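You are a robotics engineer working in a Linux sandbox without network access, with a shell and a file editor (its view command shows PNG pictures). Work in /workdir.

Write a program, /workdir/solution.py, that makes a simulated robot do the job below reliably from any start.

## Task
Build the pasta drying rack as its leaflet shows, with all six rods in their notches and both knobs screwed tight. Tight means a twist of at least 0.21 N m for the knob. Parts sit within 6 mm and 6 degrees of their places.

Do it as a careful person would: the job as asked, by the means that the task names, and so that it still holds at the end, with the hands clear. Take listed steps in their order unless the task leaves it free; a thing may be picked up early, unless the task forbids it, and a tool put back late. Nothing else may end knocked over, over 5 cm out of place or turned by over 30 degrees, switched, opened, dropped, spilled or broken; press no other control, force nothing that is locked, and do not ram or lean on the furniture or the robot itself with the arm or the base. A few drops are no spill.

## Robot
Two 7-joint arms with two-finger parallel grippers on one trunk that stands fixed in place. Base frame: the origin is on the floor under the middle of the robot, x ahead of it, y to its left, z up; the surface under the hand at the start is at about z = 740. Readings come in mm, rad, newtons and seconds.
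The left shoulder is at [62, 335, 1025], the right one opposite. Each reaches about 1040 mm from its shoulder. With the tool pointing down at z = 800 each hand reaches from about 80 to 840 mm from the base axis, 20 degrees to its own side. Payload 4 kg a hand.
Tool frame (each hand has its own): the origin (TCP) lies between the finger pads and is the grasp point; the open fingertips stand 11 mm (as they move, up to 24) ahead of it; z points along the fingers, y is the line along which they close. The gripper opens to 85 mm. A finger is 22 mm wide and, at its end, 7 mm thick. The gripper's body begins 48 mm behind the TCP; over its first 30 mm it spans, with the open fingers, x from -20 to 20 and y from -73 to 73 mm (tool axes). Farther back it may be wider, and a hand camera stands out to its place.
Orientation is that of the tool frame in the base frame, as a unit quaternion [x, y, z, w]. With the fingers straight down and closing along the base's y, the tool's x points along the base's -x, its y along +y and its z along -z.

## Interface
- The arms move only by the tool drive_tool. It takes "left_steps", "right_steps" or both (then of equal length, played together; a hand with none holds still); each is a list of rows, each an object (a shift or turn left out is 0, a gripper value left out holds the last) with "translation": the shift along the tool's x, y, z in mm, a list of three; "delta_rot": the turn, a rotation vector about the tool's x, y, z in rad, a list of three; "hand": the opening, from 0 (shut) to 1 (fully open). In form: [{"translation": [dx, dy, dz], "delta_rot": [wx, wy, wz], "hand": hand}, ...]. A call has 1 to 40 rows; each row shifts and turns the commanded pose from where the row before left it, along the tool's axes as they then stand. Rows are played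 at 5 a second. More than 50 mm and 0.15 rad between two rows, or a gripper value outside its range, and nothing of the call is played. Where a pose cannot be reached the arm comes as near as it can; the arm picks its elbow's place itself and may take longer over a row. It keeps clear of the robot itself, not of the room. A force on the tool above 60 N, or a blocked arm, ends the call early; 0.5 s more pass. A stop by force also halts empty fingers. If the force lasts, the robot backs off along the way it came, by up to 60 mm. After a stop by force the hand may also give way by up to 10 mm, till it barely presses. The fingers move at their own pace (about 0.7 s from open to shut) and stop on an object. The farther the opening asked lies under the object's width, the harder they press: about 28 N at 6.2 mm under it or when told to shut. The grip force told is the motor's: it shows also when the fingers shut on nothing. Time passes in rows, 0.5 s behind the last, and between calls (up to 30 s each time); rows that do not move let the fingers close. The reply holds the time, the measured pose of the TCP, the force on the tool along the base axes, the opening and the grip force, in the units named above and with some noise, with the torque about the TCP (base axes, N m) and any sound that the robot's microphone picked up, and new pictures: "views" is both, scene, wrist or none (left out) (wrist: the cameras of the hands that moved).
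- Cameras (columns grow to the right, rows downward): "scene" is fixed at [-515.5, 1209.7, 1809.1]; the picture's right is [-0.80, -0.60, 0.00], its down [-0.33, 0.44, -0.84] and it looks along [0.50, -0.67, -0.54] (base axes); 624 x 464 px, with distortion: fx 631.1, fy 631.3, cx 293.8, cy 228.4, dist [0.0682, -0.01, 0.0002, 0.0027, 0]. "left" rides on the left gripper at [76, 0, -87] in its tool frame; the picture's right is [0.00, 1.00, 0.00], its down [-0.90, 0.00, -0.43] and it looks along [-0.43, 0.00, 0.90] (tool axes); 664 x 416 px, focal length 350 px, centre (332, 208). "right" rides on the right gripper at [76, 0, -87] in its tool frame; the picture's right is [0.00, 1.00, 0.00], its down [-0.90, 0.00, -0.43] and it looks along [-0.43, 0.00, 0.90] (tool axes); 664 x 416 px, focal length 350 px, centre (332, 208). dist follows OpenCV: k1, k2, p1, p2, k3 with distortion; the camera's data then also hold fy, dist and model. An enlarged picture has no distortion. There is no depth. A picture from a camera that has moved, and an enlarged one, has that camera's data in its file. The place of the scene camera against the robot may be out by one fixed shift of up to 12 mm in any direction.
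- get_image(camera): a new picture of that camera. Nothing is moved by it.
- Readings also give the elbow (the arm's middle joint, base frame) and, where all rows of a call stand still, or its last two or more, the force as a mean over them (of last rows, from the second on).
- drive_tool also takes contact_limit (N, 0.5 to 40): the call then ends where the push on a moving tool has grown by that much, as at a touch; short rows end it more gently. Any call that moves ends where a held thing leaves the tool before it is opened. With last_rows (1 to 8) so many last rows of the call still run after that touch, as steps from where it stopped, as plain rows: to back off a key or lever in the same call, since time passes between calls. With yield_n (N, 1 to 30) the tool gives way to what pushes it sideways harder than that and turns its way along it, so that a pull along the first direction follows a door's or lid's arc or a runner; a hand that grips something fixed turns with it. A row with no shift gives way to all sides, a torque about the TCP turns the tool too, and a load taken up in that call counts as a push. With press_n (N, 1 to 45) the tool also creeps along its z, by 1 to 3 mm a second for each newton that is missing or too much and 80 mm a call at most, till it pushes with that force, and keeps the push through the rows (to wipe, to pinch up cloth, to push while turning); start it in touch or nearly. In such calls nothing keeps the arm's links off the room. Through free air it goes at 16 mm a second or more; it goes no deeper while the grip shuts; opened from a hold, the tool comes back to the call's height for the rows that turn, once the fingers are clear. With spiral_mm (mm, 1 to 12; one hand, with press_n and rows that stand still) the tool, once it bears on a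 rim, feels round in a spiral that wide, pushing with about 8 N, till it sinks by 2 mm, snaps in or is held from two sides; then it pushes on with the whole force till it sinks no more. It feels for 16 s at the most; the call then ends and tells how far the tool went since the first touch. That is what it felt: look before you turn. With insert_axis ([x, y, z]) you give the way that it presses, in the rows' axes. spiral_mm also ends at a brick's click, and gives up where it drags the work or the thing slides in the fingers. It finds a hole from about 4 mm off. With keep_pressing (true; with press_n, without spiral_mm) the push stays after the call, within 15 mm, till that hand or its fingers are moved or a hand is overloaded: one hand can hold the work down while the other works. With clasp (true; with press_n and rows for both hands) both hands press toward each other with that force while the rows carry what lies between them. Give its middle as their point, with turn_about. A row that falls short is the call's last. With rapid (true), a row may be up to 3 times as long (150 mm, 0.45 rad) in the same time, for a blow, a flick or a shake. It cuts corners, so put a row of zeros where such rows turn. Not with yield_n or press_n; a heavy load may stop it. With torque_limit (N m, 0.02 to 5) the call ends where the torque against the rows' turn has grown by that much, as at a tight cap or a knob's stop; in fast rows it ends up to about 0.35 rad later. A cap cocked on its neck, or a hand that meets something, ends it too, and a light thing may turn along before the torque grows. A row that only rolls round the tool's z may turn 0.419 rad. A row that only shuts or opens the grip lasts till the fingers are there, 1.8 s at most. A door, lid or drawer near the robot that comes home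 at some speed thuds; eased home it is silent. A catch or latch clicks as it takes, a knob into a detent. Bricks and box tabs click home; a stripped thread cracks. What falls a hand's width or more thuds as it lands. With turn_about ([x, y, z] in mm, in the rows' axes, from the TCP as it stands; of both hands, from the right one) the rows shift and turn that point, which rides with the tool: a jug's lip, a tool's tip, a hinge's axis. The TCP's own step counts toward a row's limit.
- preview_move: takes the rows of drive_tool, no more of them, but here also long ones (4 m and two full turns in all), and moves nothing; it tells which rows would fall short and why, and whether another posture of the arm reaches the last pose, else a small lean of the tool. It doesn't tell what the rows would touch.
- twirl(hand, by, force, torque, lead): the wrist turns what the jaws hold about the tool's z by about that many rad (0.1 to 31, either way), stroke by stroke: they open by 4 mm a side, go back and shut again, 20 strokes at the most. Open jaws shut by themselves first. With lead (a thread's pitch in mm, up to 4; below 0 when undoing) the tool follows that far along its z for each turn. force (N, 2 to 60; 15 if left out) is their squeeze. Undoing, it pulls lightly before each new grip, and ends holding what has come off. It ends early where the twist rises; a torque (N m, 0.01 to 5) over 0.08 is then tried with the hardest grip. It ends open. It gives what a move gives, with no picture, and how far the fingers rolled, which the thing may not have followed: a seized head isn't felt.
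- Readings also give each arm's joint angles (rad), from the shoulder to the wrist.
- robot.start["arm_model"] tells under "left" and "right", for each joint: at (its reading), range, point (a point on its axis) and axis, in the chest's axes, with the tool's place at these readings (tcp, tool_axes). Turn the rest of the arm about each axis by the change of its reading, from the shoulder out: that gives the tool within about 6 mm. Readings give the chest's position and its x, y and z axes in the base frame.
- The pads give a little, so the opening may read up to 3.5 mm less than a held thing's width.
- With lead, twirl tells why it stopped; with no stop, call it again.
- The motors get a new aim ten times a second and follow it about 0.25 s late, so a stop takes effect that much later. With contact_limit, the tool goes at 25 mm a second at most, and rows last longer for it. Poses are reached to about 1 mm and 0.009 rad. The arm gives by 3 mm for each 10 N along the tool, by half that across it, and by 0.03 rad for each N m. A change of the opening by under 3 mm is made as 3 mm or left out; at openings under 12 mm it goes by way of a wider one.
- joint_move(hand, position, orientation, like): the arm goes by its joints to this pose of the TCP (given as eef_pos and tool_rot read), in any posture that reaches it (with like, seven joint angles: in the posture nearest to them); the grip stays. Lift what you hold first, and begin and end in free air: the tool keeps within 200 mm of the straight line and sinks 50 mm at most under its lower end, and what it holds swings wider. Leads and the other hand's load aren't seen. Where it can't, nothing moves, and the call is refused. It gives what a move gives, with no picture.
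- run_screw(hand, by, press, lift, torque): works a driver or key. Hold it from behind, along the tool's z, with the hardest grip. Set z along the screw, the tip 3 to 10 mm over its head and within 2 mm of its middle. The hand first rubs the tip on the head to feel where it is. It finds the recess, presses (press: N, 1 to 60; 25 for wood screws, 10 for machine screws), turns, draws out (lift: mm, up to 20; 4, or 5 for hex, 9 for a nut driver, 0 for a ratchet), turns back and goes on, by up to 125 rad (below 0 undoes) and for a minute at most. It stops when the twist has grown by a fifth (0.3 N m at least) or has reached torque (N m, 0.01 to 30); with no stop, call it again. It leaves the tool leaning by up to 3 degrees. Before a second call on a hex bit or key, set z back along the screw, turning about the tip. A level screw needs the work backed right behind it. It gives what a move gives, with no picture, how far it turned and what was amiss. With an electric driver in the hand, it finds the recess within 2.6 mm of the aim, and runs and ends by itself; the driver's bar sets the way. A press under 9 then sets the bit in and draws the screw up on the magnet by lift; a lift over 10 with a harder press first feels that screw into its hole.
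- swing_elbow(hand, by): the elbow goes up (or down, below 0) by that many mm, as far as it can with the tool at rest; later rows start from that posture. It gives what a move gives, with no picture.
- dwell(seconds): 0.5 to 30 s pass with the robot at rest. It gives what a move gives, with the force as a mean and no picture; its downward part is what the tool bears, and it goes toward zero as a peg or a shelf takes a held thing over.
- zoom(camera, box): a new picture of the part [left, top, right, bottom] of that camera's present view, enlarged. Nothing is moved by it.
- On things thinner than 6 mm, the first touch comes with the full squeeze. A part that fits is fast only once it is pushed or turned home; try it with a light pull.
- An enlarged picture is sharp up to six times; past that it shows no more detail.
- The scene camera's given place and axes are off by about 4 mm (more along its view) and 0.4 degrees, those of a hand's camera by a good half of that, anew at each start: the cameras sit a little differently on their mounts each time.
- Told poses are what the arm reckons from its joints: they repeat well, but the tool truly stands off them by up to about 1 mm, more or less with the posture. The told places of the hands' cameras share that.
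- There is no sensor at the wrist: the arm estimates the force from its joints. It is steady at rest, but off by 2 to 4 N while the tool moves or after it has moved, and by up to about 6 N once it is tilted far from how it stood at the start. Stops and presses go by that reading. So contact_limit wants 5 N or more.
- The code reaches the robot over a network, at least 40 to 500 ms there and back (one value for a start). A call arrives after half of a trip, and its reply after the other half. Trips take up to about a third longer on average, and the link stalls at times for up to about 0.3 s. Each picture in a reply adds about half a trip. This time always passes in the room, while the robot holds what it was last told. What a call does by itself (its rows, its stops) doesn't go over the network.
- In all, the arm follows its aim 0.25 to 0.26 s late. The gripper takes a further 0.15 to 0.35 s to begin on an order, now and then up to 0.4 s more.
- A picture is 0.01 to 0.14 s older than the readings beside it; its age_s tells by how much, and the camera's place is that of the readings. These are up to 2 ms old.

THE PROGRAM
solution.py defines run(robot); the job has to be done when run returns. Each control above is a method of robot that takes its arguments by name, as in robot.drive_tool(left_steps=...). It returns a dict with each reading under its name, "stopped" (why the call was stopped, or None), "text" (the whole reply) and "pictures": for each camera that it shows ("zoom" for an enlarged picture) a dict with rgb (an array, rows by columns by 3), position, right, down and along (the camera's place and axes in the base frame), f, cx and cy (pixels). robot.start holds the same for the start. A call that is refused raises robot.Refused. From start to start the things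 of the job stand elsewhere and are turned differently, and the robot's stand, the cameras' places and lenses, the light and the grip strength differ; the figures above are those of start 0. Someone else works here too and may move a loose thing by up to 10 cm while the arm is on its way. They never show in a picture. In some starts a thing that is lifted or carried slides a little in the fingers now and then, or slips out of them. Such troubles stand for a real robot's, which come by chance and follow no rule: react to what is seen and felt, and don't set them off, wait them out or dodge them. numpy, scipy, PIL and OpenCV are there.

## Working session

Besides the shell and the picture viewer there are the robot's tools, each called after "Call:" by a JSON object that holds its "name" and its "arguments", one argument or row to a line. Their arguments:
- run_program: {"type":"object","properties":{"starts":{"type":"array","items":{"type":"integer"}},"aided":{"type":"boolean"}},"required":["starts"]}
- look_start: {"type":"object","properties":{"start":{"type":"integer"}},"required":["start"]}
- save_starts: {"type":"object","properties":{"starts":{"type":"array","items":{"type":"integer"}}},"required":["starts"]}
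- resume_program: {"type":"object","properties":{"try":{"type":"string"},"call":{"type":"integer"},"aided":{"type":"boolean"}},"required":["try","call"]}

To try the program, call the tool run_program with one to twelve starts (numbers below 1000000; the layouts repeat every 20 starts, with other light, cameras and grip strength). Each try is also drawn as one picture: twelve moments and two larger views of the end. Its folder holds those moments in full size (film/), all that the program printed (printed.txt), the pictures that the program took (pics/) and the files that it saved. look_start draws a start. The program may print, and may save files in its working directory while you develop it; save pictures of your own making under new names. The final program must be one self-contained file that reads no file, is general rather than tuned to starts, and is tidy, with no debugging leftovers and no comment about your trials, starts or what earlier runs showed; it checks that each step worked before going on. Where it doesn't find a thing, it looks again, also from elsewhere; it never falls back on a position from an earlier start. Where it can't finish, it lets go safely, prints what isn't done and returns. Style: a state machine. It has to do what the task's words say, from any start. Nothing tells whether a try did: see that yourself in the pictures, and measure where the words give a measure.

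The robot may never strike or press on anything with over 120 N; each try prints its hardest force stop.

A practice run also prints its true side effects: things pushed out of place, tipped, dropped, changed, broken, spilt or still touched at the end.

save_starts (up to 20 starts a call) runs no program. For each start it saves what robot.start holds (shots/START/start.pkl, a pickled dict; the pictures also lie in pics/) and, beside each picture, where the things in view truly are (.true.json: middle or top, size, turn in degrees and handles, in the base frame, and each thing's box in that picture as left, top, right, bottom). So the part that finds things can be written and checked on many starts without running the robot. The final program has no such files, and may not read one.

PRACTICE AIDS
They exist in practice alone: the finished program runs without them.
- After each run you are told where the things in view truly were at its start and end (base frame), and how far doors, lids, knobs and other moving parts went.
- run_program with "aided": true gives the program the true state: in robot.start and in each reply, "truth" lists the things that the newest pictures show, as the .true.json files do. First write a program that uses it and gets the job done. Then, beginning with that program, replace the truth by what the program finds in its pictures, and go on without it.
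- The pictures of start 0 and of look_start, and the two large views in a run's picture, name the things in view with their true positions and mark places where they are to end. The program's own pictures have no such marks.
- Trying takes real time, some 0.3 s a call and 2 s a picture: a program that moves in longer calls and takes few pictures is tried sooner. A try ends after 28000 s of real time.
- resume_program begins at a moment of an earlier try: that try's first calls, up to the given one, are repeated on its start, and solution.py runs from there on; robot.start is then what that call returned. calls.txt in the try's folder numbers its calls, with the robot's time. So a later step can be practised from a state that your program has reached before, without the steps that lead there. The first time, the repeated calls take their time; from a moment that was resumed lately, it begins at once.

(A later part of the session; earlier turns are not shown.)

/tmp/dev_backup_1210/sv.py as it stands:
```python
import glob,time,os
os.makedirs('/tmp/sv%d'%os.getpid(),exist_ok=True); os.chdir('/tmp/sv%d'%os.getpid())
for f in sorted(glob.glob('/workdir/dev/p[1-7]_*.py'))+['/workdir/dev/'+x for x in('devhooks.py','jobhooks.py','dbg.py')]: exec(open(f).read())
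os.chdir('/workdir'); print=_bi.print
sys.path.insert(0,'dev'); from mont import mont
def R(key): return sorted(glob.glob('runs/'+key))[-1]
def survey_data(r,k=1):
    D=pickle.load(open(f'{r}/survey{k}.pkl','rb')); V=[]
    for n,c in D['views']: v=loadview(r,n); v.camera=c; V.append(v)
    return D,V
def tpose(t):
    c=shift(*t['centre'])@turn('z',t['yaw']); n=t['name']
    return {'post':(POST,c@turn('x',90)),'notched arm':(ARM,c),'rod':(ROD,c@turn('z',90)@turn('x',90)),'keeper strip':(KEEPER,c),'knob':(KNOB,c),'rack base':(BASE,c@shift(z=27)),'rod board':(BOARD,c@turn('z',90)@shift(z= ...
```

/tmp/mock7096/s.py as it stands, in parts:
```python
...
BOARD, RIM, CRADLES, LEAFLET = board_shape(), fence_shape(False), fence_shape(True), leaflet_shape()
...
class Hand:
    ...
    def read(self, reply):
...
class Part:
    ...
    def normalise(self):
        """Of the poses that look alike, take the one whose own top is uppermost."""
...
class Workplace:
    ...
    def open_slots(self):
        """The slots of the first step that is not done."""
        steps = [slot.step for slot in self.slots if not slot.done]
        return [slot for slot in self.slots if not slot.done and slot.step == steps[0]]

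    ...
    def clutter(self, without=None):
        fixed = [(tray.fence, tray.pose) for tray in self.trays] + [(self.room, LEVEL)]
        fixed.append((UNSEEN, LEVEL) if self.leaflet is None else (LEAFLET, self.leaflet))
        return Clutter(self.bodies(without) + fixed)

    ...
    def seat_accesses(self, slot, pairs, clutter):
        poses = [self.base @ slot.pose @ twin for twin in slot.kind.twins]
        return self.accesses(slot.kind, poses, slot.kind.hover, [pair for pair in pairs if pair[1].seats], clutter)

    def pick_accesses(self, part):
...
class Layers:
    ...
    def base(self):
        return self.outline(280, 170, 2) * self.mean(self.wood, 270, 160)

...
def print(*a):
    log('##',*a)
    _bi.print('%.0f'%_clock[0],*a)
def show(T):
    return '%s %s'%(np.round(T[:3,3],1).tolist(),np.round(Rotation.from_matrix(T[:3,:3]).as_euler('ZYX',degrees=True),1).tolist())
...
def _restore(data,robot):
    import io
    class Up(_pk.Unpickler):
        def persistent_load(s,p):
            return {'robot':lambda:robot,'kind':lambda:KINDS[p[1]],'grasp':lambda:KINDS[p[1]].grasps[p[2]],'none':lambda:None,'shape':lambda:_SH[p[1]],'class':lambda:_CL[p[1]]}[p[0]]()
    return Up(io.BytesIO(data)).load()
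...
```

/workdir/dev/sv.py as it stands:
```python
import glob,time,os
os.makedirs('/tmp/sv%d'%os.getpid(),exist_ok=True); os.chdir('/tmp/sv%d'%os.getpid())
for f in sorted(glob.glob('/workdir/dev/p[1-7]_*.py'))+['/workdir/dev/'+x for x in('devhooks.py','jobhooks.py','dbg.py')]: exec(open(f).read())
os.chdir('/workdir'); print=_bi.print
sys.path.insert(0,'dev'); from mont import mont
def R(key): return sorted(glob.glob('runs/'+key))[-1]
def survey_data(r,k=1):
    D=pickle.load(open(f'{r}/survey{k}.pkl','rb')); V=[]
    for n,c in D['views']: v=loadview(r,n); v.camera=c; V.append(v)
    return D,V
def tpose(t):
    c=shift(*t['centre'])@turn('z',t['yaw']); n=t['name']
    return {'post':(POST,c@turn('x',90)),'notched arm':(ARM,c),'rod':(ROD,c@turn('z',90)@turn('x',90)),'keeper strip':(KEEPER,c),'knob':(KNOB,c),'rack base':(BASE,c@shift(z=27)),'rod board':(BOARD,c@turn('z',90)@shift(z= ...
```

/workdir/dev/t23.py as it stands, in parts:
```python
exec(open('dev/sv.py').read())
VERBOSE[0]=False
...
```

View /workdir/dev/m1.png

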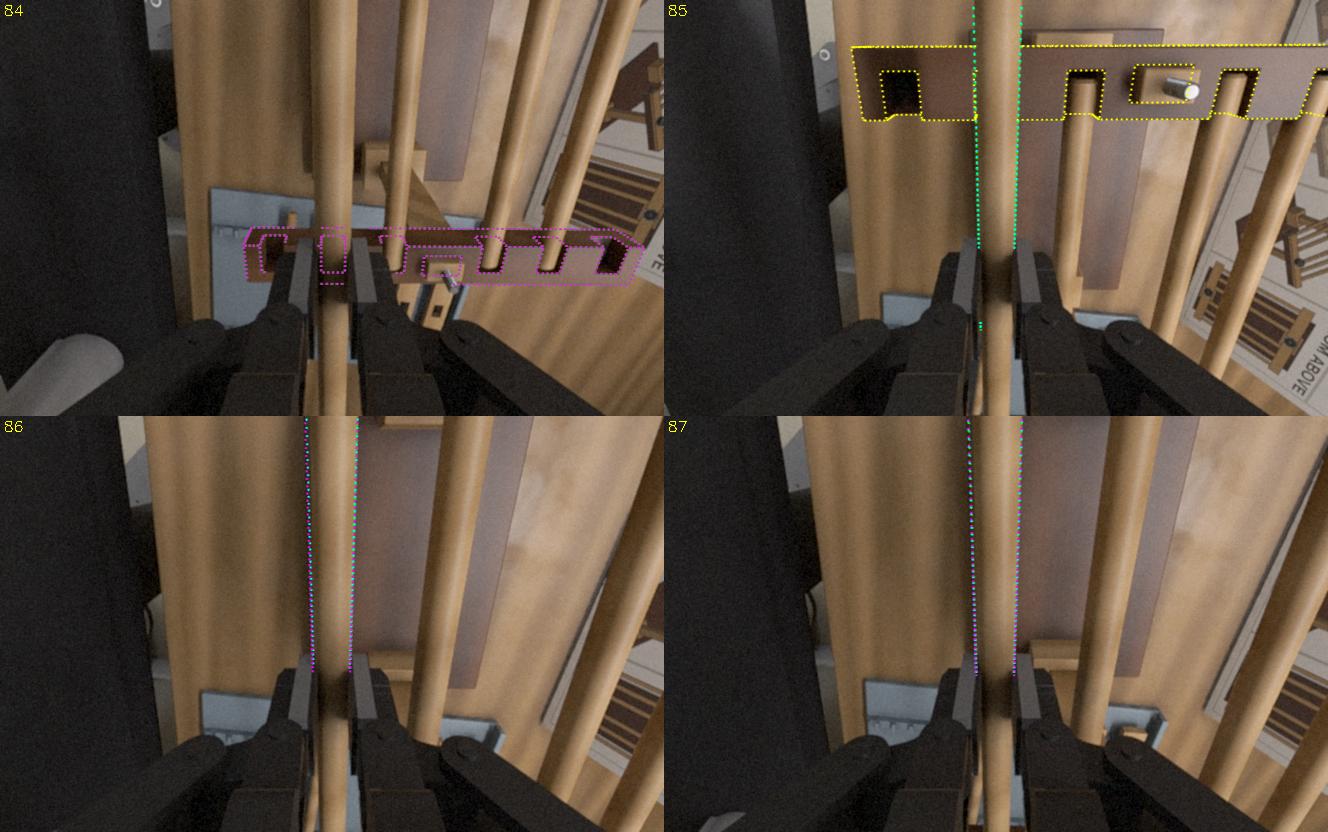

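```bash
cd /workdir; export OMP_NUM_THREADS=1; ls runs/021_start60/s*choose.pkl | tr '\n' ' '; cat > dev/t25.py <<'E'
exec(open('dev/sv.py').read())
J=_restore(open(sys.argv[1],'rb').read(),None); W=J.place
print([(show(t.pose),t.fence is CRADLES) for t in W.trays])
slots=W.open_slots(); kind=slots[0].kind; parts=[p for p in W.loose if p.kind is kind]
def d(pair): return (pair[0].side,kind.grasps.index(pair[1]))
for p in parts: p.normalise(); print(show(p.pose),[d(k) for k in W.pick_accesses(p)])
for s in slots: print('slot',show(W.base@s.pose),[d(k) for k in W.seat_accesses(s,list(itertools.product(W.hands,kind.grasps)),W.clutter())])
for p in W.loose: print(p.kind.name,show(p.pose))
E
f=$(ls runs/021_start60/s*choose.pkl | sed -n 8p); echo $f; python3 dev/t25.py $f
```

```text
runs/021_start60/s0064_choose.pkl runs/021_start60/s0115_choose.pkl runs/021_start60/s0175_choose.pkl runs/021_start60/s0240_choose.pkl runs/021_start60/s0290_choose.pkl runs/021_start60/s0344_choose.pkl runs/021_start60/s0400_choose.pkl runs/021_start60/s0458_choose.pkl runs/021_start60/s0497_choose.pkl runs/021_start60/s0569_choose.pkl runs/021_start60/s0636_choose.pkl runs/021_start60/s0708_choose.pkl runs/021_start60/s0775_choose.pkl runs/021_start60/s0845_choose.pkl runs/021_start60/s0458_choose.pkl
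[('[408.63, -252.26, 749.17] [-2.58, -0.41, 0.52]', True), ('[411.17, 354.35, 749.77] [-0.05, 0.18, -0.38]', False)]
[303.94, -247.47, 764.79] [177.38, 0.0, 89.63] [('left', 4), ('left', 5), ('left', 6), ('left', 7), ('left', 8), ('left', 9), ('left', 10), ('left', 11), ('left', 18), ('left', 19), ('left', 20), ('left', 21), ('left', 22), ('left', 23), ('left', 25), ('right', 8), ('right', 9), ('right', 10), ('right', 11), ('right', 20), ('right', 21), ('right', 22), ('right', 23), ('right', 25)]
[341.0, -249.18, 764.59] [177.19, 0.0, 90.0] [('left', 4), ('left', 5), ('left', 6), ('left', 7), ('left', 8), ('left', 9), ('left', 10), ('left', 11), ('left', 18), ('left', 19), ('left', 20), ('left', 21), ('left', 22), ('left', 23), ('left', 24), ('left', 25), ('right', 2), ('right', 3), ('right', 4), ('right', 5), ('right', 6), ('right', 7), ('right', 8), ('right', 9), ('right', 10), ('right', 11), ('right', 16), ('right', 17), ('right', 18), ('right', 19), ('right', 20), ('right', 21), ('right', 22), ('right', 23), ('right', 24), ('right', 25)]
[378.52, -250.01, 764.14] [177.3, 0.0, 90.15] [('left', 4), ('left', 5), ('left', 6), ('left', 7), ('left', 8), ('left', 9), ('left', 10), ('left', 11), ('left', 13), ('left', 18), ('left', 19), ('left', 20), ('left', 21), ('left', 22), ('left', 23), ('left', 24), ('left', 25), ('left', 27), ('right', 2), ('right', 3), ('right', 4), ('right', 5), ('right', 6), ('right', 7), ('right', 8), ('right', 9), ('right', 10), ('right', 11), ('right', 13), ('right', 16), ('right', 17), ('right', 18), ('right', 19), ('right', 20), ('right', 21), ('right', 22), ('right', 23), ('right', 24), ('right', 25), ('right', 27)]
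slot [417.83, -20.85, 953.97] [104.51, -0.12, 90.12] []
rod [303.94, -247.47, 764.79] [177.38, 0.0, 89.63]
rod [341.0, -249.18, 764.59] [177.19, 0.0, 90.0]
rod [378.52, -250.01, 764.14] [177.3, 0.0, 90.15]
keeper strip [541.71, -258.91, 762.94] [-2.35, -0.99, 0.81]
keeper strip [496.29, -255.84, 763.69] [-2.75, 1.66, -0.31]
knob [246.0, 215.45, 760.0] [0.0, 0.0, 0.0]
knob [264.55, 429.45, 760.0] [0.0, 0.0, 0.0]
```

```bash
cd /workdir; ls dev; wc -l dev/p*_*.py; cat dev/build.sh; cat dev/p1_geometry.py
```

```text
build.sh
collect.py
data.py
dbg.py
devhooks.py
exp1.py
geo.py
jobhooks.py
lay.py
lg.sh
lib0.py
m1.png
m2.png
mock.py
mont.py
ov.py
p1_geometry.py
p2_vision.py
p3_arm.py
p4_parts.py
p5_plan.py
p6_find.py
p7_job.py
patch.py
pre.py
rep.py
resume.sh
sv.py
t1.py
t10.py
t11.py
t12.py
t13.py
t14.py
t15.py
t16.py
t17.py
t18.py
t19.py
t2.py
t20.py
t21.py
t22.py
t23.py
t24.py
t25.py
t3.py
t4.py
t5.py
t6.py
t7.py
t8.py
t9.py
world.py
x1.py
x2.py
   294 dev/p1_geometry.py
   184 dev/p2_vision.py
   278 dev/p3_arm.py
   168 dev/p4_parts.py
   376 dev/p5_plan.py
   423 dev/p6_find.py
   438 dev/p7_job.py
  2161 total
#!/bin/bash
# build.sh [exp file]: dev build with hooks; no argument: dev build of the job; "final": clean build
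cd /workdir
if [ "$1" = final ]; then cat dev/p[0-9]_*.py > solution.py
elif [ -n "$1" ]; then cat dev/p[0-4]_*.py dev/devhooks.py $1 > solution.py
else cat dev/p[0-9]_*.py dev/devhooks.py dev/jobhooks.py > solution.py; fi
python3 -m py_compile solution.py
import contextlib
import copy
import enum
import functools
import itertools
from collections import Counter
from dataclasses import dataclass, replace

import cv2
import numpy as np
from scipy.ndimage import gaussian_filter1d
from scipy.spatial.transform import Rotation

# ----------------------------------------------------------------------------
# Poses: 4 x 4 matrices, millimetres
# ----------------------------------------------------------------------------

X, Y, UP = np.eye(3)
LEVEL = np.eye(4)


def frame(rot=np.eye(3), pos=(0, 0, 0)):
    pose = np.eye(4)
    pose[:3, :3], pose[:3, 3] = rot, pos
    return pose


def shift(x=0.0, y=0.0, z=0.0):
    return frame(pos=(x, y, z))


def turn(axis, degrees):
    return frame(Rotation.from_euler(axis, degrees, degrees=True).as_matrix())


def twist(six):
    return frame(Rotation.from_rotvec(six[3:]).as_matrix(), six[:3])


def untwist(pose):
    return np.r_[pose[:3, 3], Rotation.from_matrix(pose[:3, :3]).as_rotvec()]


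def inv(pose):
    return frame(pose[:3, :3].T, -pose[:3, :3].T @ pose[:3, 3])


def apply(pose, points):
    return np.asarray(points, float) @ pose[:3, :3].T + pose[:3, 3]


def norm(vectors):
    return np.linalg.norm(vectors, axis=-1)


def unit(vectors):
    vectors = np.asarray(vectors, float)
    return vectors / (norm(vectors)[..., None] + 1e-12)


def heading(vector):
    return np.degrees(np.arctan2(vector[1], vector[0]))


def angle(a, b):
    return np.degrees(np.arccos(np.clip(unit(a) @ unit(b), -1, 1)))


def gap(a, b):
    """Distance (mm) and angle (degrees) between two poses."""
    six = untwist(inv(a) @ b)
    return norm(six[:3]), np.degrees(norm(six[3:]))


def within(offset, limits):
    return all(each < limit for each, limit in zip(offset, limits))


def nearest_twin(pose, twins, like):
    """Of the poses that look like this one, the one that is turned most nearly like another."""
    return min((pose @ twin for twin in twins), key=lambda each: gap(each, like)[1])


def spread(mm, degrees):
    """Standard deviations of a pose along and about its own axes."""
    return np.r_[np.broadcast_to(mm, 3), np.radians(np.broadcast_to(degrees, 3))].astype(float)


# ----------------------------------------------------------------------------
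# Shapes of the parts
# ----------------------------------------------------------------------------

BEVEL = 0.2


class Shape:
    """Solids (which hide and collide) and edges (which show in pictures) of a rigid thing."""

    def __init__(self, name):
        self.name = name
        self.boxes, self.drums, self.edges, self.walls = [], [], [], []

    def corners(self):
        return np.array(self.edges, float)[:, 0]

    def extent(self):
        return np.abs(self.corners).max(0)

    def axis(self):
        """The direction of its longest side."""
        return np.eye(3)[np.argmax(self.extent)]

    def outline(self, polygon, z):
        corners = [(x, y, z) for x, y in polygon]
        self.edges += zip(corners, corners[1:] + corners[:1])
        return self

    def solid(self, lo, hi):
        self.boxes.append((lo, hi))
        return self

    def block(self, width, length, z0, z1, x=0.0, bevel=BEVEL):
        """A box with all of its edges, which are rounded and so show a little inside."""
        polygon = rectangle(width - 2 * bevel, length - 2 * bevel, x)
        self.outline(polygon, z0 + bevel).outline(polygon, z1 - bevel)
        self.edges += [((a, b, z0), (a, b, z1)) for a, b in polygon]
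        return self.solid((x - width / 2, -length / 2, z0), (x + width / 2, length / 2, z1))

    def drum(self, polygon, z0, z1):
        """A round body about z; its flank shows only where it turns away from the camera."""
        self.walls.append((np.array(polygon), z0, z1))
        self.drums.append((norm(polygon).min(), z0, z1))
        return self.outline(polygon, z0).outline(polygon, z1)


def rectangle(width, length, x=0.0):
    return [(x + a * width / 2, b * length / 2) for a, b in ((-1, -1), (1, -1), (1, 1), (-1, 1))]


def circle(radius, count=24, lobes=0.0):
    turns = np.arange(count) * 2 * np.pi / count
    radii = radius - lobes * (1 - np.cos(8 * turns)) / 2
    return list(zip(radii * np.cos(turns), radii * np.sin(turns)))


SOCKET_X = 115.0
NOTCH_Y = (-96.0, -62.0, -28.0, 28.0, 62.0, 96.0)


def base_shape():
    """Origin in the middle of the sockets' top plane, x from socket to socket."""
    shape = Shape("base").block(280, 170, -54, -36, bevel=0.3)
    for x in (-SOCKET_X, SOCKET_X):
        shape.block(42, 60, -35.3, 0, x, 0.45).outline(rectangle(19.2, 29.2, x), -0.3)
    return shape


def post_shape():
    """Origin in the middle of the whole length, z toward the stud."""
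    return Shape("post").block(18, 28, -112, 68).block(12, 20, 68, 97).drum(circle(2.8, 12), 97, 112)


def arm_shape():
    """Origin in the middle, y along the arm, the notches on top and open toward +x."""
    shape = Shape("arm").solid((-13, -112, -11), (13, 112, -1)).solid((-13, -112, -1), (-5, 112, 11))
    x, y, z = 13 - BEVEL, 112 - BEVEL, 11 - BEVEL
    comb, start = [(-x, y), (-x, -y), (x, -y)], -112
    for mid in NOTCH_Y:
        a, b = mid - 6.8, mid + 6.8
        comb += [(x, a), (-4.8, a), (-4.8, b), (x, b)]
        shape.edges += [((x, a, z), (x, a, -1)), ((x, a, -1), (x, b, -1)), ((x, b, -1), (x, b, z))]
        shape.solid((-5, start, -1), (13, a, 11))
        start = b
    shape.solid((-5, start, -1), (13, 112, 11)).outline(comb + [(x, y)], z).outline(rectangle(2 * x, 2 * y), -z)
    shape.edges += [((a, b, -z), (a, b, z)) for a, b in rectangle(2 * x, 2 * y)]
    return shape.outline(rectangle(13.2, 21.2), z).outline(rectangle(13.2, 21.2), -z)


def keeper_shape():
    shape = Shape("keeper").block(26, 224, -5, 5)
    return shape.outline(rectangle(13.2, 21.2), 5 - BEVEL).outline(rectangle(13.2, 21.2), BEVEL - 5)


def rod_shape():
    """Origin in the middle, z along the rod, whose ends are chamfered."""
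    shape = Shape("rod").drum(circle(6), -116.5, 116.5)
    shape.drums.append((4.5, -118, 118))
    return shape.outline(circle(4.5, 12), -118).outline(circle(4.5, 12), 118)


def knob_shape():
    """Origin in the middle, z toward the lobed head, x through a lobe."""
    shape = Shape("knob").drum(circle(16, 48, 1.5), -4, 8.5).drum(circle(13), -10, -4)
    shape.drums.append((13.2, 8.5, 10))
    return shape.outline(circle(14.8, 48, 1.4), 10).outline(circle(3.2, 12), 10).outline(circle(3.4, 12), -10)


def board_shape():
    """A board that the parts come on. Origin in the middle of its top, x toward its rim."""
    return Shape("board").block(330, 260, -10, 0, bevel=0.4).block(6, 260, 0, 16, 162, 0.4)


def fence_shape(cradles):
    """What stands up from a board: the rim and, on the one for the rods, two rails of cradles."""
    shape = Shape("fence").solid((159, -130, 0), (165, 130, 16))
    for y in (-78, 78) if cradles else ():
        shape.solid((-155, y - 6, 0), (152, y + 6, 8)).solid((-155, y - 6, 0), (58, y + 6, 15))
    return shape


def leaflet_shape():
    """Origin in the middle of the lower edge, z up along the leaning sheet, y to its back."""
    shape = Shape("leaflet").solid((-212, 0, 0), (212, 70, 305))
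    corners = [(-210, 0, 0), (210, 0, 0), (210, 0, 303), (-210, 0, 303)]
    shape.edges += zip(corners, corners[1:] + corners[:1])
    return shape


def finger_shape(width):
    """The fingers at this opening, in the tool's frame, a little larger than they are."""
    shape, half, tip = Shape("fingers"), width / 2, fingertip(width)
    for side in (-1, 1):
        for x, inner, outer, z0, z1 in ((12.5, half - 1.0, half + 9, tip - 40, tip + 1.5),
                                        (9, half, half + 15, tip - 40, tip - 4),
                                        (15, half - 1.0, half + 28, tip - 70, tip - 33),
                                        (21, 0, 75, -80, tip - 58)):
            y0, y1 = sorted((side * inner, side * outer))
            shape.solid((-x, y0, z0), (x, y1, z1))
    return shape


def fingertip(width):
    """How far the fingertips stand ahead of the TCP: they swing forward as they close."""
    return float(np.interp(width, (0, 20, 40, 60, 75, 85), (24.3, 23.8, 22.0, 18.6, 14.6, 11.0)))


BASE, POST, ARM, KEEPER, ROD, KNOB = base_shape(), post_shape(), arm_shape(), keeper_shape(), rod_shape(), knob_shape()
BOARD, RIM, CRADLES, LEAFLET = board_shape(), fence_shape(False), fence_shape(True), leaflet_shape()


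def hidden(shape, pose, eye, points, margin=0.45):
    """Which of the points does this shape hide from the eye?"""
    back = inv(pose)
    origin, ends = apply(back, eye), apply(back, points)
    ray = ends - origin
    ray[np.abs(ray) < 1e-9] = 1e-9
    result = np.zeros(len(points), bool)
    for lo, hi in shape.boxes:
        a, b = (np.add(lo, margin) - origin) / ray, (np.subtract(hi, margin) - origin) / ray
        enter, leave = np.minimum(a, b).max(1), np.maximum(a, b).min(1)
        result |= (enter < leave) & (enter < 1) & (leave > 0)
    for radius, z0, z1 in shape.drums:
        a, b = (z0 + margin - origin[2]) / ray[:, 2], (z1 - margin - origin[2]) / ray[:, 2]
        enter, leave = np.maximum(np.minimum(a, b), 0), np.minimum(np.maximum(a, b), 1)
        nearest = np.clip(-(ray[:, :2] @ origin[:2]) / norm(ray[:, :2]) ** 2, enter, leave)
        result |= (enter < leave) & (norm(origin[:2] + nearest[:, None] * ray[:, :2]) < radius - margin)
    return result


def edge_points(shape, eye, pitch):
    """Points on the edges and contours as seen from the eye (own frame), their directions and shares of edge."""
    edges = list(shape.edges)
    for polygon, z0, z1 in shape.walls:
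        side = np.roll(polygon, -1, 0) - polygon
        facing = ((eye[:2] - polygon) * np.c_[side[:, 1], -side[:, 0]]).sum(1) > 0
        edges += [((x, y, z0), (x, y, z1)) for x, y in polygon[facing != np.roll(facing, 1)]]
    starts, ends = np.array(edges, float).transpose(1, 0, 2)
    length = norm(ends - starts)
    count = np.ceil(length / pitch).astype(int)
    which = np.repeat(np.arange(len(count)), count)
    part = (np.arange(len(which)) - np.repeat(np.cumsum(count) - count, count) + 0.5) / count[which]
    along = (ends - starts)[which]
    return starts[which] + part[:, None] * along, unit(along), (length / count)[which]


class Clutter:
    """Things (shape, pose) as a set of boxes, for measuring gaps."""

    def __init__(self, things):
        boxes = [(pose, lo, hi) for shape, pose in things
                 for lo, hi in shape.boxes + [((-r, -r, z0), (r, r, z1)) for r, z0, z1 in shape.drums]]
        poses, lo, hi = (np.array(column, float) for column in zip(*boxes))
        self.rot, self.half = poses[:, :3, :3], (hi - lo)[:, None] / 2
        self.offset = poses[:, None, :3, 3] @ self.rot + (lo + hi)[:, None] / 2

    def gaps(self, balls):
        """The gap between each ball (x, y, z, radius) and the nearest box."""
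        beyond = np.abs(balls.reshape(-1, 4)[:, :3] @ self.rot - self.offset) - self.half
        outside = np.maximum(beyond, 0)
        distance = np.sqrt(np.einsum("ijk,ijk->ij", outside, outside).min(0))
        return distance.reshape(balls.shape[:-1]) - balls[..., 3]
```

```bash
cd /workdir; cat dev/p2_vision.py dev/p3_arm.py
```

```text
# ----------------------------------------------------------------------------
# Fitting a shape to the edges in pictures
# ----------------------------------------------------------------------------

class View:
    """One picture of a hand's camera, with the poses of the camera and the tool."""

    def __init__(self, picture, camera, tool, width, load=None):
        self.rgb = picture["rgb"]
        self.screens = [(finger_shape(width), tool)] + ([(load.kind.shape, tool @ load.pose)] if load else [])
        self.focal, self.centre = picture["f"], np.array([picture["cx"], picture["cy"]])
        self.camera, self.tool, self.width = camera, tool, width
        self.size = np.array(self.rgb.shape[1::-1])
        self.smooth = cv2.GaussianBlur(self.rgb.astype(np.float32), (0, 0), 0.7) + 20

    def tones(self):
        """How warm and how light each pixel is, against the table's wood, which fills much of a wide picture."""
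        red, green, blue = cv2.split(np.log(self.smooth - 12))
        free = slice(int(0.6 * self.size[1]))
        return np.dstack([red - blue - np.percentile((red - blue)[free], 80), green - np.median(green[free])])

    def in_tool_frame(self):
        """The same picture for finding what the hand holds."""
        view = copy.copy(self)
        view.camera, view.tool, view.screens = inv(self.tool) @ self.camera, LEVEL, [(self.screens[0][0], LEVEL)]
        return view

    def project(self, points):
        """Pixels and depths of points of the base frame."""
        local = apply(inv(self.camera), points)
        depth = np.maximum(local[..., 2], 1e-3)
        return self.centre + self.focal * local[..., :2] / depth[..., None], depth

    def sample(self, image, pixels):
        grid = (pixels - 0.5).astype(np.float32).reshape(len(pixels), -1, 2)
        values = cv2.remap(image, grid, None, cv2.INTER_LINEAR, borderMode=cv2.BORDER_REPLICATE)
        return values.reshape(pixels.shape[:-1] + image.shape[2:])

    def sees(self, points, screens=()):
        """Which points lie in the picture, hidden by neither the hand nor the screens (shape, pose)?"""
        pixels, depth = self.project(points)
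        seen = (depth > 30) & (pixels > 3).all(-1) & (pixels < self.size - 3).all(-1)
        for shape, pose in [*self.screens, *screens]:
            seen[seen] = ~hidden(shape, pose, self.camera[:3, 3], points[seen])
        return seen


class Traces:
    """Edge strength across each visible piece of edge of a shape, and how the piece moves with the pose."""

    STEP = 0.75

    def __init__(self, view, shape, pose, reach, screens=()):
        eye = view.camera[:3, 3]
        pixel = norm(eye - pose[:3, 3]) / view.focal
        local, direction, length = edge_points(shape, apply(inv(pose), eye), max(4.0, 5 * pixel))
        keep = view.sees(apply(pose, local), [(shape, pose), *screens])
        if shape is ROD:  # Its flanks are shaded, so that from afar it looks thinner than it is.
            local[:, :2] *= 1 - np.clip(pixel - 0.5, 0, 1) / 6
        pixels, depth = view.project(apply(pose, local))
        tangent = view.project(apply(pose, local + direction * length[:, None]))[0] - pixels
        keep &= norm(tangent) * depth / view.focal > 0.3 * length
        self.count = keep.sum()
        if self.count == 0:
            return
        local, pixels, tangent = local[keep], pixels[keep], tangent[keep]
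        self.scale = depth[keep] / view.focal
        self.weight = norm(tangent) * self.scale / 4.0
        normal = unit(tangent)[:, ::-1] * (1, -1)
        self.half = int(np.clip(reach / np.median(self.scale) / self.STEP, 5, 110)) + 2
        across = np.arange(-self.half, self.half + 1) * self.STEP
        along = np.linspace(-0.4, 0.4, 5)
        grid = (pixels[:, None, None] + across[None, :, None, None] * normal[:, None, None]
                + along[None, None, :, None] * tangent[:, None, None])
        profile = view.sample(view.smooth, grid).mean(2)
        slope = gaussian_filter1d(profile, 0.9, axis=1, order=1, mode="nearest") / self.STEP
        self.find_peaks(norm(slope), norm(slope / profile)[:, 1:-1])
        offset = (pixels - view.centre) / view.focal
        self.push = np.c_[normal, -(normal * offset).sum(1)] @ view.camera[:3, :3].T
        own = self.push @ pose[:3, :3]
        self.jacobian = np.c_[own, np.cross(local, own)]

    def find_peaks(self, slope, contrast, keep=5):
        left, mid, right = slope[:, :-2], slope[:, 1:-1], slope[:, 2:]
        peak = (mid > left) & (mid >= right)
        strength = np.where(peak, contrast ** 2 / (contrast ** 2 + EDGE_SLOPE ** 2) + 0.3 * np.minimum(contrast, 0.3), 0)
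        place = np.arange(1 - self.half, self.half) + 0.5 * (left - right) / np.minimum(left - 2 * mid + right, -1e-9)
        best = np.argsort(-strength, 1)[:, :keep + self.half // 12]
        self.strength = np.take_along_axis(strength, best, 1)
        self.place = np.take_along_axis(np.where(peak, place, 0), best, 1) * self.STEP * self.scale[:, None]
        self.strength, self.place = self.strength.astype(np.float32), self.place.astype(np.float32)


EDGE_SLOPE = 0.045


class Evidence:
    """The traces of one shape in several views, taken together."""

    def __init__(self, views, shape, pose, reach, screens=()):
        self.traces = [Traces(view, shape, pose, reach, screens) for view in views]
        found = [trace for trace in self.traces if trace.count]
        self.count = sum(trace.count for trace in found)
        if not found:
            return
        most = max(trace.place.shape[1] for trace in found)
        for name in ("place", "strength"):
            setattr(self, name, np.vstack([np.pad(getattr(t, name), ((0, 0), (0, most - t.place.shape[1])))
                                           for t in found]))
        for name in ("weight", "scale", "jacobian"):
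            setattr(self, name, np.concatenate([getattr(trace, name) for trace in found]))

    def match(self, moved, slack):
        """Where the picture's edge is for each piece (mm across it), and how surely."""
        width = np.hypot(slack, 0.6 * self.scale)
        belief = self.strength * np.exp(-0.5 * ((self.place - moved[:, None]) / width[:, None]) ** 2)
        total = belief.sum(1) + 1e-9
        return (belief * self.place).sum(1) / total, total / (total + 0.25), belief.max(1)

    def search(self, deviation, reach):
        """The best change of the pose, by sampling ever more closely around the best changes so far."""
        motion = (self.jacobian * deviation).astype(np.float32)
        say = self.weight * rarity(self.jacobian, self.weight, deviation)
        power, axes = np.linalg.eigh(motion.T @ (motion * say[:, None]) / say.sum())
        power = np.maximum(power, 1e-6)
        finest = max(0.35, 0.45 * np.median(self.scale))
        widths = np.geomspace(max(finest, 0.3 * np.sqrt(power[-1])), finest, 4)
        chance = np.random.default_rng(0)
        samples = np.vstack([np.zeros(6), chance.normal(size=(1500, 6))])
        for width in widths:
            bins = np.arange(-2 * reach, 2 * reach, width / 2, dtype=np.float32)
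            blur = np.hypot(width, 0.4 * self.scale).astype(np.float32)[:, None, None]
            table = (self.strength[:, :, None] * np.exp(-0.5 * ((self.place[:, :, None] - bins) / blur) ** 2)).max(1)
            index = np.clip((motion @ samples.T.astype(np.float32) - bins[0]) * (2 / width) + 0.5, 0, len(bins) - 1)
            score = say @ np.take_along_axis(table, index.astype(int), 1) * (1 - 0.008 * norm(samples) ** 2)
            best = samples[np.argsort(-score)[:30]]
            steps = chance.normal(size=(25, 30, 6)) * np.minimum(0.6 * width / np.sqrt(power), 0.6) @ axes.T
            samples = np.vstack([best, *(best + steps)])
        return deviation * best[0], finest


def rarity(jacobian, weight, deviation):
    """More say for the few pieces of edge, such as the ends of a bar, that alone fix some direction."""
    motion = jacobian * deviation
    normal = motion.T @ (motion * weight[:, None]) / weight.sum() + 0.02 * np.eye(6)
    lever = (motion @ np.linalg.inv(normal) * motion).sum(1)
    return np.clip(lever / max(np.median(lever), 1e-9), 1, 5)


class Fit:
    """The pose of a shape that agrees best with the views, given a guess and its deviation."""

    def __init__(self, views, shape, guess, deviation, screens=()):
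        self.shape, self.pose, self.support, self.length = shape, guess, 0.0, 0.0
        sway = np.cross(np.diag(shape.extent), deviation[3:]).ravel()
        reach = float(np.clip(1.35 * norm(np.r_[deviation[:3], sway]), 2.0, 24.0))
        for stage in range(3):
            evidence = Evidence(views, shape, self.pose, reach if stage == 0 else 2.0, screens)
            if evidence.count < 8:
                return
            step, slack = evidence.search(deviation, reach) if stage == 0 else (np.zeros(6), 0.6 / stage)
            drift = untwist(inv(guess) @ self.pose)
            for width in np.geomspace(max(slack, 0.25) * 1.3, 0.25, 6):
                target, belief, best = evidence.match(evidence.jacobian @ step, width)
                weight = evidence.weight * belief / (0.5 ** 2 + evidence.scale ** 2)
                self.information = evidence.jacobian.T @ (evidence.jacobian * weight[:, None])
                step = np.linalg.solve(self.information + np.diag(deviation ** -2.0),
                                       evidence.jacobian.T @ (weight * target) - drift / deviation ** 2)
            self.pose = self.pose @ twist(step)
        best = evidence.match(evidence.jacobian @ step, 0.4)[2]
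        say = evidence.weight * np.sqrt(rarity(evidence.jacobian, evidence.weight, spread(1.0, 0.6)))
        self.support = min(np.average(np.minimum(best, 1), weights=each) for each in (say, evidence.weight))
        self.length = 4.0 * evidence.weight.sum()

    def merit(self):
        """The support, counting for less where little of the shape is in sight."""
        return self.support * min(self.length / self.shape.extent.max() / 4, 1)

    def gain(self):
        """How much of the pictures the fit explains, for choosing among fits of one shape."""
        return self.length * self.support ** 3


# ----------------------------------------------------------------------------
# Arms: postures, clearances and moves
# ----------------------------------------------------------------------------

class Trouble(Exception):
    """A step did not go as planned."""


class Lost(Trouble):
    """A thing is not where it was last seen or held."""


class Blocked(Trouble):
    """There is no clear way to a pose."""


def about(axis, angles):
    """Rotation matrices about one axis for an array of angles."""
    return Rotation.from_rotvec(np.multiply.outer(angles, axis)).as_matrix()


class Kinematics:
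    """A seven-joint arm, taken as shoulder, elbow and wrist."""

    SWIVELS = np.radians(np.arange(-70, 71, 10))

    def __init__(self, model, chest):
        points, axes = apply(chest, model["point"]), np.array(model["axis"]) @ chest[:3, :3].T
        tool = chest @ frame(np.array(model["tool_axes"]).T, model["tcp"])
        for j in reversed(range(7)):
            back = shift(*points[j]) @ twist(np.r_[0, 0, 0, -axes[j] * model["at"][j]]) @ shift(*-points[j])
            points[j + 1:], axes[j + 1:] = apply(back, points[j + 1:]), axes[j + 1:] @ back[:3, :3].T
            tool = back @ tool
        self.points, self.axes, self.home = points, unit(axes), tool
        self.signs = np.sign(axes[:, 1] + axes[:, 2])
        self.low, self.high = np.array(model["range"]).T
        self.shoulder = np.r_[points[0, :2], points[1, 2]]
        self.upper, self.fore, self.wrist = np.diff([points[1, 2], points[3, 2], points[5, 2], tool[2, 3]])

    def forward(self, joints):
        """The elbow, the wrist and the tool's pose at these joint angles."""
        pose, places = np.eye(4), []
        for point, rot in zip(self.points, Rotation.from_rotvec(self.axes * joints[:, None]).as_matrix()):
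            places.append(apply(pose, point))
            pose = pose @ frame(rot, point - rot @ point)
        return places[3], places[5], pose @ self.home

    def solve(self, tool):
        """For each swivel of the elbow: joint angles, the elbow's place, and a strain (infinite if out of reach)."""
        count = len(self.SWIVELS)
        line = tool[:3, 3] - self.wrist * tool[:3, 2] - self.shoulder
        span, line = norm(line), unit(line)
        if not 260 < span < self.upper + self.fore - 9:
            return np.zeros((count, 7)), np.zeros((count, 3)), np.full(count, np.inf)
        lean = np.arccos((self.upper ** 2 + span ** 2 - self.fore ** 2) / (2 * self.upper * span))
        out = about(line, self.SWIVELS) @ unit(UP - line * line[2])
        upper = np.cos(lean) * line + np.sin(lean) * out
        fore = unit(span * line - self.upper * upper)
        hinge = unit(np.cross(upper, fore))
        first = np.stack([np.cross(hinge, upper), hinge, upper], -1)
        second = np.stack([np.cross(hinge, fore), hinge, fore], -1)
        last = second.transpose(0, 2, 1) @ tool[:3, :3] @ self.home[:3, :3].T
        bend = np.arccos((upper * fore).sum(1))
        joints = np.c_[self.euler(first), bend, self.euler(last)] * self.signs
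        room = np.minimum(joints - self.low, self.high - joints)
        strain = (np.maximum(0.55 - room, 0) ** 2).sum(1) * 8 + 0.8 * self.SWIVELS ** 2
        strain += 8 * np.maximum(0.5 - joints[:, 5], 0) ** 2 + 8 * np.maximum(0.3 - joints[:, 1], 0) ** 2
        strain += 0.1 * joints[:, 4] ** 2
        return joints, self.shoulder + self.upper * upper, np.where(room.min(1) > 0.07, strain, np.inf)

    def runs_straight(self, start, end):
        """Does the tool keep near the straight line while the joints turn evenly from one posture to the other?"""
        path = np.array([self.forward(joints)[2][:3, 3] for joints in np.linspace(start, end, 9)])
        bow = norm(path[:, None] - np.linspace(path[0], path[-1], 30)).min(1).max()
        sag = min(path[0, 2], path[-1, 2]) - path[:, 2].min()
        return bow < 70 and sag < 20 and np.abs(end - start).max() < 1.6

    @staticmethod
    def is_regular(joints):
        """Are shoulder, elbow and wrist all bent, so that a pose of the tool tells the posture?"""
        return np.abs(joints[[1, 3, 5]]).min() > 0.13

    @staticmethod
    def euler(rot):
        return np.c_[np.arctan2(rot[:, 1, 2], rot[:, 0, 2]), np.arccos(np.clip(rot[:, 2, 2], -1, 1)),
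                     np.arctan2(rot[:, 2, 1], -rot[:, 2, 0])]


def lattice(xs, ys, zs, radius):
    return [(x, y, z, radius) for x in xs for y in ys for z in zs]


@functools.cache
def hand_balls(width):
    """The gripper at this opening as balls (x, y, z, radius) in the tool's frame."""
    half, tip = width / 2, fingertip(width)
    knuckle = np.interp(width, (0, 85), (44, 60))
    balls = lattice((-7.5, 0, 7.5), (-half - 3.5, half + 3.5), tip - np.array([3.5, 10, 17, 24]), 3.5)
    balls += lattice((-4, 4), (-half - 10, half + 10), tip - np.array([8.5, 15, 23]), 3.5)
    balls += lattice((-6, 6), (-half - 8, half + 8), (tip - 32, tip - 42), 7)
    balls += lattice((-6, 6), (-(half + knuckle + 8) / 2, (half + knuckle + 8) / 2), (tip - 54,), 12)
    balls += lattice((-5, 5), (-knuckle, -24, 0, 24, knuckle), (-63, -78), 15)
    balls += lattice((0,), (0,), (-108, -135), 40) + lattice((0,), (0,), (-170, -210, -250), 44)
    balls += [(81, 0, -97, 21), (52, 0, -110, 12)] + lattice((68,), (-28, 0, 28), (-165,), 22)
    return np.array(balls)


@functools.cache
def part_balls(shape):
    """A part as a row of balls along its longest side, in its own frame."""
    radius = (shape.extent * (1 - shape.axis)).max()
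    steps = np.linspace(-1, 1, 15) * (shape.extent.max() - radius)
    return np.c_[np.outer(steps, shape.axis), np.full(15, radius)]


def placed(pose, balls):
    return np.c_[apply(pose, balls[:, :3]), balls[:, 3]]


def link_balls(shoulder, elbow, wrist):
    steps = np.linspace(0, 1, 7)[1:, None]
    centres = np.vstack([shoulder + steps * (elbow - shoulder), elbow + steps * (wrist - elbow)])
    return np.c_[centres, np.repeat([62.0, 54.0], 6)]


class Hand:
    """One arm with its gripper and camera."""

    def __init__(self, robot, side):
        self.robot, self.side = robot, side
        start = robot.start
        chest = frame(np.array(start["chest axes"]).T, start["chest position"])
        self.arm = Kinematics(start["arm_model"][side], chest)
        self.load, self.load_width = None, 0.0
        self.read(start)
        picture = start["pictures"][side]
        axes = Rotation.from_matrix(np.c_[picture["right"], picture["down"], picture["along"]]).as_matrix()
        self.mount = inv(self.tool) @ frame(axes, picture["position"])
        self.focal, self.size = picture["f"], np.array(picture["rgb"].shape[1::-1])

    def read(self, reply):
        side = self.side
        self.tool = frame(Rotation.from_quat(reply[side + "_tool_rot"]).as_matrix(), reply[side + "_eef_pos"])
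        self.joints = np.array(reply[side + "_joint angles"])
        self.width, self.squeeze = reply[side + "_grip_width"], reply[side + "_finger_force"]
        self.force = np.array(reply.get(side + "_mean force", reply[side + "_contact_force"]))
        self.stopped, self.text = reply["stopped"], reply["text"]
        self.still = False
        if self.load and self.width < self.load_width - 5:
            name, self.load = self.load.kind.name, None
            raise Lost(f"the {name} slipped out of the {side} hand")

    def play(self, rows, **options):
        """Play rows; a stop is expected only of a move with a limit."""
        for first in range(0, len(rows), 40):
            self.read(self.robot.drive_tool(**{self.side + "_steps": rows[first:first + 40]}, **options))
            if self.stopped and not options:
                raise Trouble(f"the {self.side} arm was stopped: {self.stopped}")
            if self.stopped:
                break

    def drive(self, goal, pace=30.0, **options):
        """Move the tool along a straight line, at pace mm a row."""
        six = untwist(inv(self.tool) @ goal)
        count = int(max(1, np.ceil(norm(six[:3]) / pace), np.ceil(norm(six[3:]) / 0.1)))
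        rows = [{"translation": (about(-six[3:], k / count) @ six[:3] / count).tolist(),
                 "delta_rot": (six[3:] / count).tolist()} for k in range(count)]
        self.play(rows, **options)

    def nudge(self, offset, pace=30.0, **options):
        """Shift the tool by an offset of the base frame."""
        self.drive(shift(*offset) @ self.tool, pace, **options)

    def rest(self):
        if not self.still:
            self.read(self.robot.dwell(seconds=0.5))
            self.still = True

    def descend(self, goal, points, way=UP, tolerance=0.3):
        """Come onto a pose against the given way until these points of the tool stand in line with their places.

        Each leg corrects the one before; as all run the same way, the joints' friction does not turn round.
        """
        for heights in ((12, 6, 0), (9, 6, 3, 0), (9, 6, 3, 0)):
            for height in heights:
                self.drive(shift(*height * way) @ goal, 15)
            if norm(np.cross(apply(self.tool, points) - apply(goal, points), way)).max() < tolerance:
                break
            tolerance *= 1.5

    def grip(self, width):
        if abs(width - self.width) > 0.5 or width == 0:
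            self.play([{"hand": float(np.clip(width / 85, 0, 1))}])

    def jump(self, goal, joints):
        """Go to the pose by the joints."""
        self.read(self.robot.joint_move(hand=self.side, position=goal[:3, 3].tolist(), like=joints.tolist(),
                                        orientation=Rotation.from_matrix(goal[:3, :3]).as_quat().tolist()))
        if self.stopped:
            raise Trouble(f"the {self.side} arm was stopped: {self.stopped}")

    def stride(self, joints, goal=None, splits=4):
        """Turn the joints evenly to a posture, in legs so short that the arm has no reason to take another way."""
        if splits == 0 or self.arm.runs_straight(self.joints, joints):
            try:
                return self.jump(self.arm.forward(joints)[2] if goal is None else goal, joints)
            except self.robot.Refused:
                if splits == 0:
                    raise
        middles = [self.joints + share * (joints - self.joints) for share in (0.5, 0.6, 0.4, 0.7, 0.3, 0.8, 0.2)]
        self.stride(max(middles, key=self.arm.is_regular), None, splits - 1)
        self.stride(joints, goal, splits - 1)

    def feel_in(self):
        """Let what bears on a rim feel its way down into the hole."""
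        self.play([{}], press_n=10, spiral_mm=4, insert_axis=(-self.tool[2, :3]).tolist())

    def twirl(self, by, torque, lead):
        """Turn what the fingers hold, stroke by stroke; did the twist rise to the torque?"""
        self.read(self.robot.twirl(hand=self.side, by=by, force=15, torque=torque, lead=lead))
        if self.stopped and "torque" not in self.stopped:
            raise Trouble(f"the {self.side} hand was stopped in turning: {self.stopped}")
        return bool(self.stopped)

    def look(self, points=None, margin=12.0):
        """A picture, enlarged to frame the given points as far as they are in sight."""
        self.rest()
        camera = self.tool @ self.mount
        if points is not None:
            local = apply(inv(camera), points)
            local = local[local[:, 2] > 30]
            pixels = np.clip(self.size / 2 + self.focal * local[:, :2] / local[:, 2:], 0, self.size)
            border = margin * self.focal / local[:, 2:]
            if len(local):
                lo, hi = (pixels - border).min(0), (pixels + border).max(0)
                size = self.size * np.clip(((np.minimum(hi, self.size) - np.maximum(lo, 0)) / self.size).max(), 0.25, 1)
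                corner = np.clip((lo + hi - size) / 2, 0, self.size - size)
                if size[0] < 0.9 * self.size[0]:
                    reply = self.robot.zoom(camera=self.side, box=np.rint(np.r_[corner, corner + size]).astype(int).tolist())
                    return View(reply["pictures"]["zoom"], camera, self.tool, self.width, self.load)
        return View(self.robot.get_image(camera=self.side)["pictures"][self.side], camera, self.tool, self.width, self.load)

    def viewpoint(self, target, reach, yaw, lean=0.0, bearing=0.0, row=0.45):
        """The tool's pose that shows the target at this height in the picture, from a camera that stands
        off the vertical by lean degrees toward the bearing."""
        own = self.mount[:3, :3] @ unit([0, (row - 0.5) * self.size[1], self.focal])
        rot = (turn("z", bearing) @ turn("y", lean) @ turn("z", yaw - bearing)
               @ turn("y", 180 - np.degrees(np.arctan2(own[0], own[2]))))
        return shift(*target) @ rot @ shift(*-(self.mount[:3, 3] + reach * own))


def calibrate(hand, views, shape, pose, deviation):
    """Correct the camera's mount from views of one thing from several sides; gives the thing's pose."""
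    first_mount, first_pose = hand.mount, pose
    prior = np.r_[spread(2.5, 0.3), deviation] ** -2.0
    for stage in range(4):
        normal, count = np.diag(prior), 0
        right = -prior * np.r_[untwist(inv(first_mount) @ hand.mount), untwist(inv(first_pose) @ pose)]
        for view in views:
            view.camera = view.tool @ hand.mount
            fit = Fit([view], shape, pose, spread(3.0, 1.0) if stage < 2 else spread(1.0, 0.4))
            if fit.support < 0.5:
                continue
            count += 1
            to_own = inv(pose) @ view.camera
            rot, lever = to_own[:3, :3], np.cross(np.eye(3), to_own[:3, 3])
            jacobian = np.c_[-np.block([[rot, lever @ rot], [np.zeros((3, 3)), rot]]), np.eye(6)]
            weight = np.linalg.inv(np.linalg.inv(fit.information + 1e-6 * np.eye(6)) + np.diag(spread(0.3, 0.1) ** 2))
            normal += jacobian.T @ weight @ jacobian
            right += jacobian.T @ weight @ untwist(inv(pose) @ fit.pose)
        if count < max(2, len(views) - 1):
            hand.mount = first_mount
            raise Lost(f"the {shape.name} is not where it was")
        step = np.linalg.solve(normal, right)
        hand.mount, pose = hand.mount @ twist(step[:6]), pose @ twist(step[6:])
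    return pose
```

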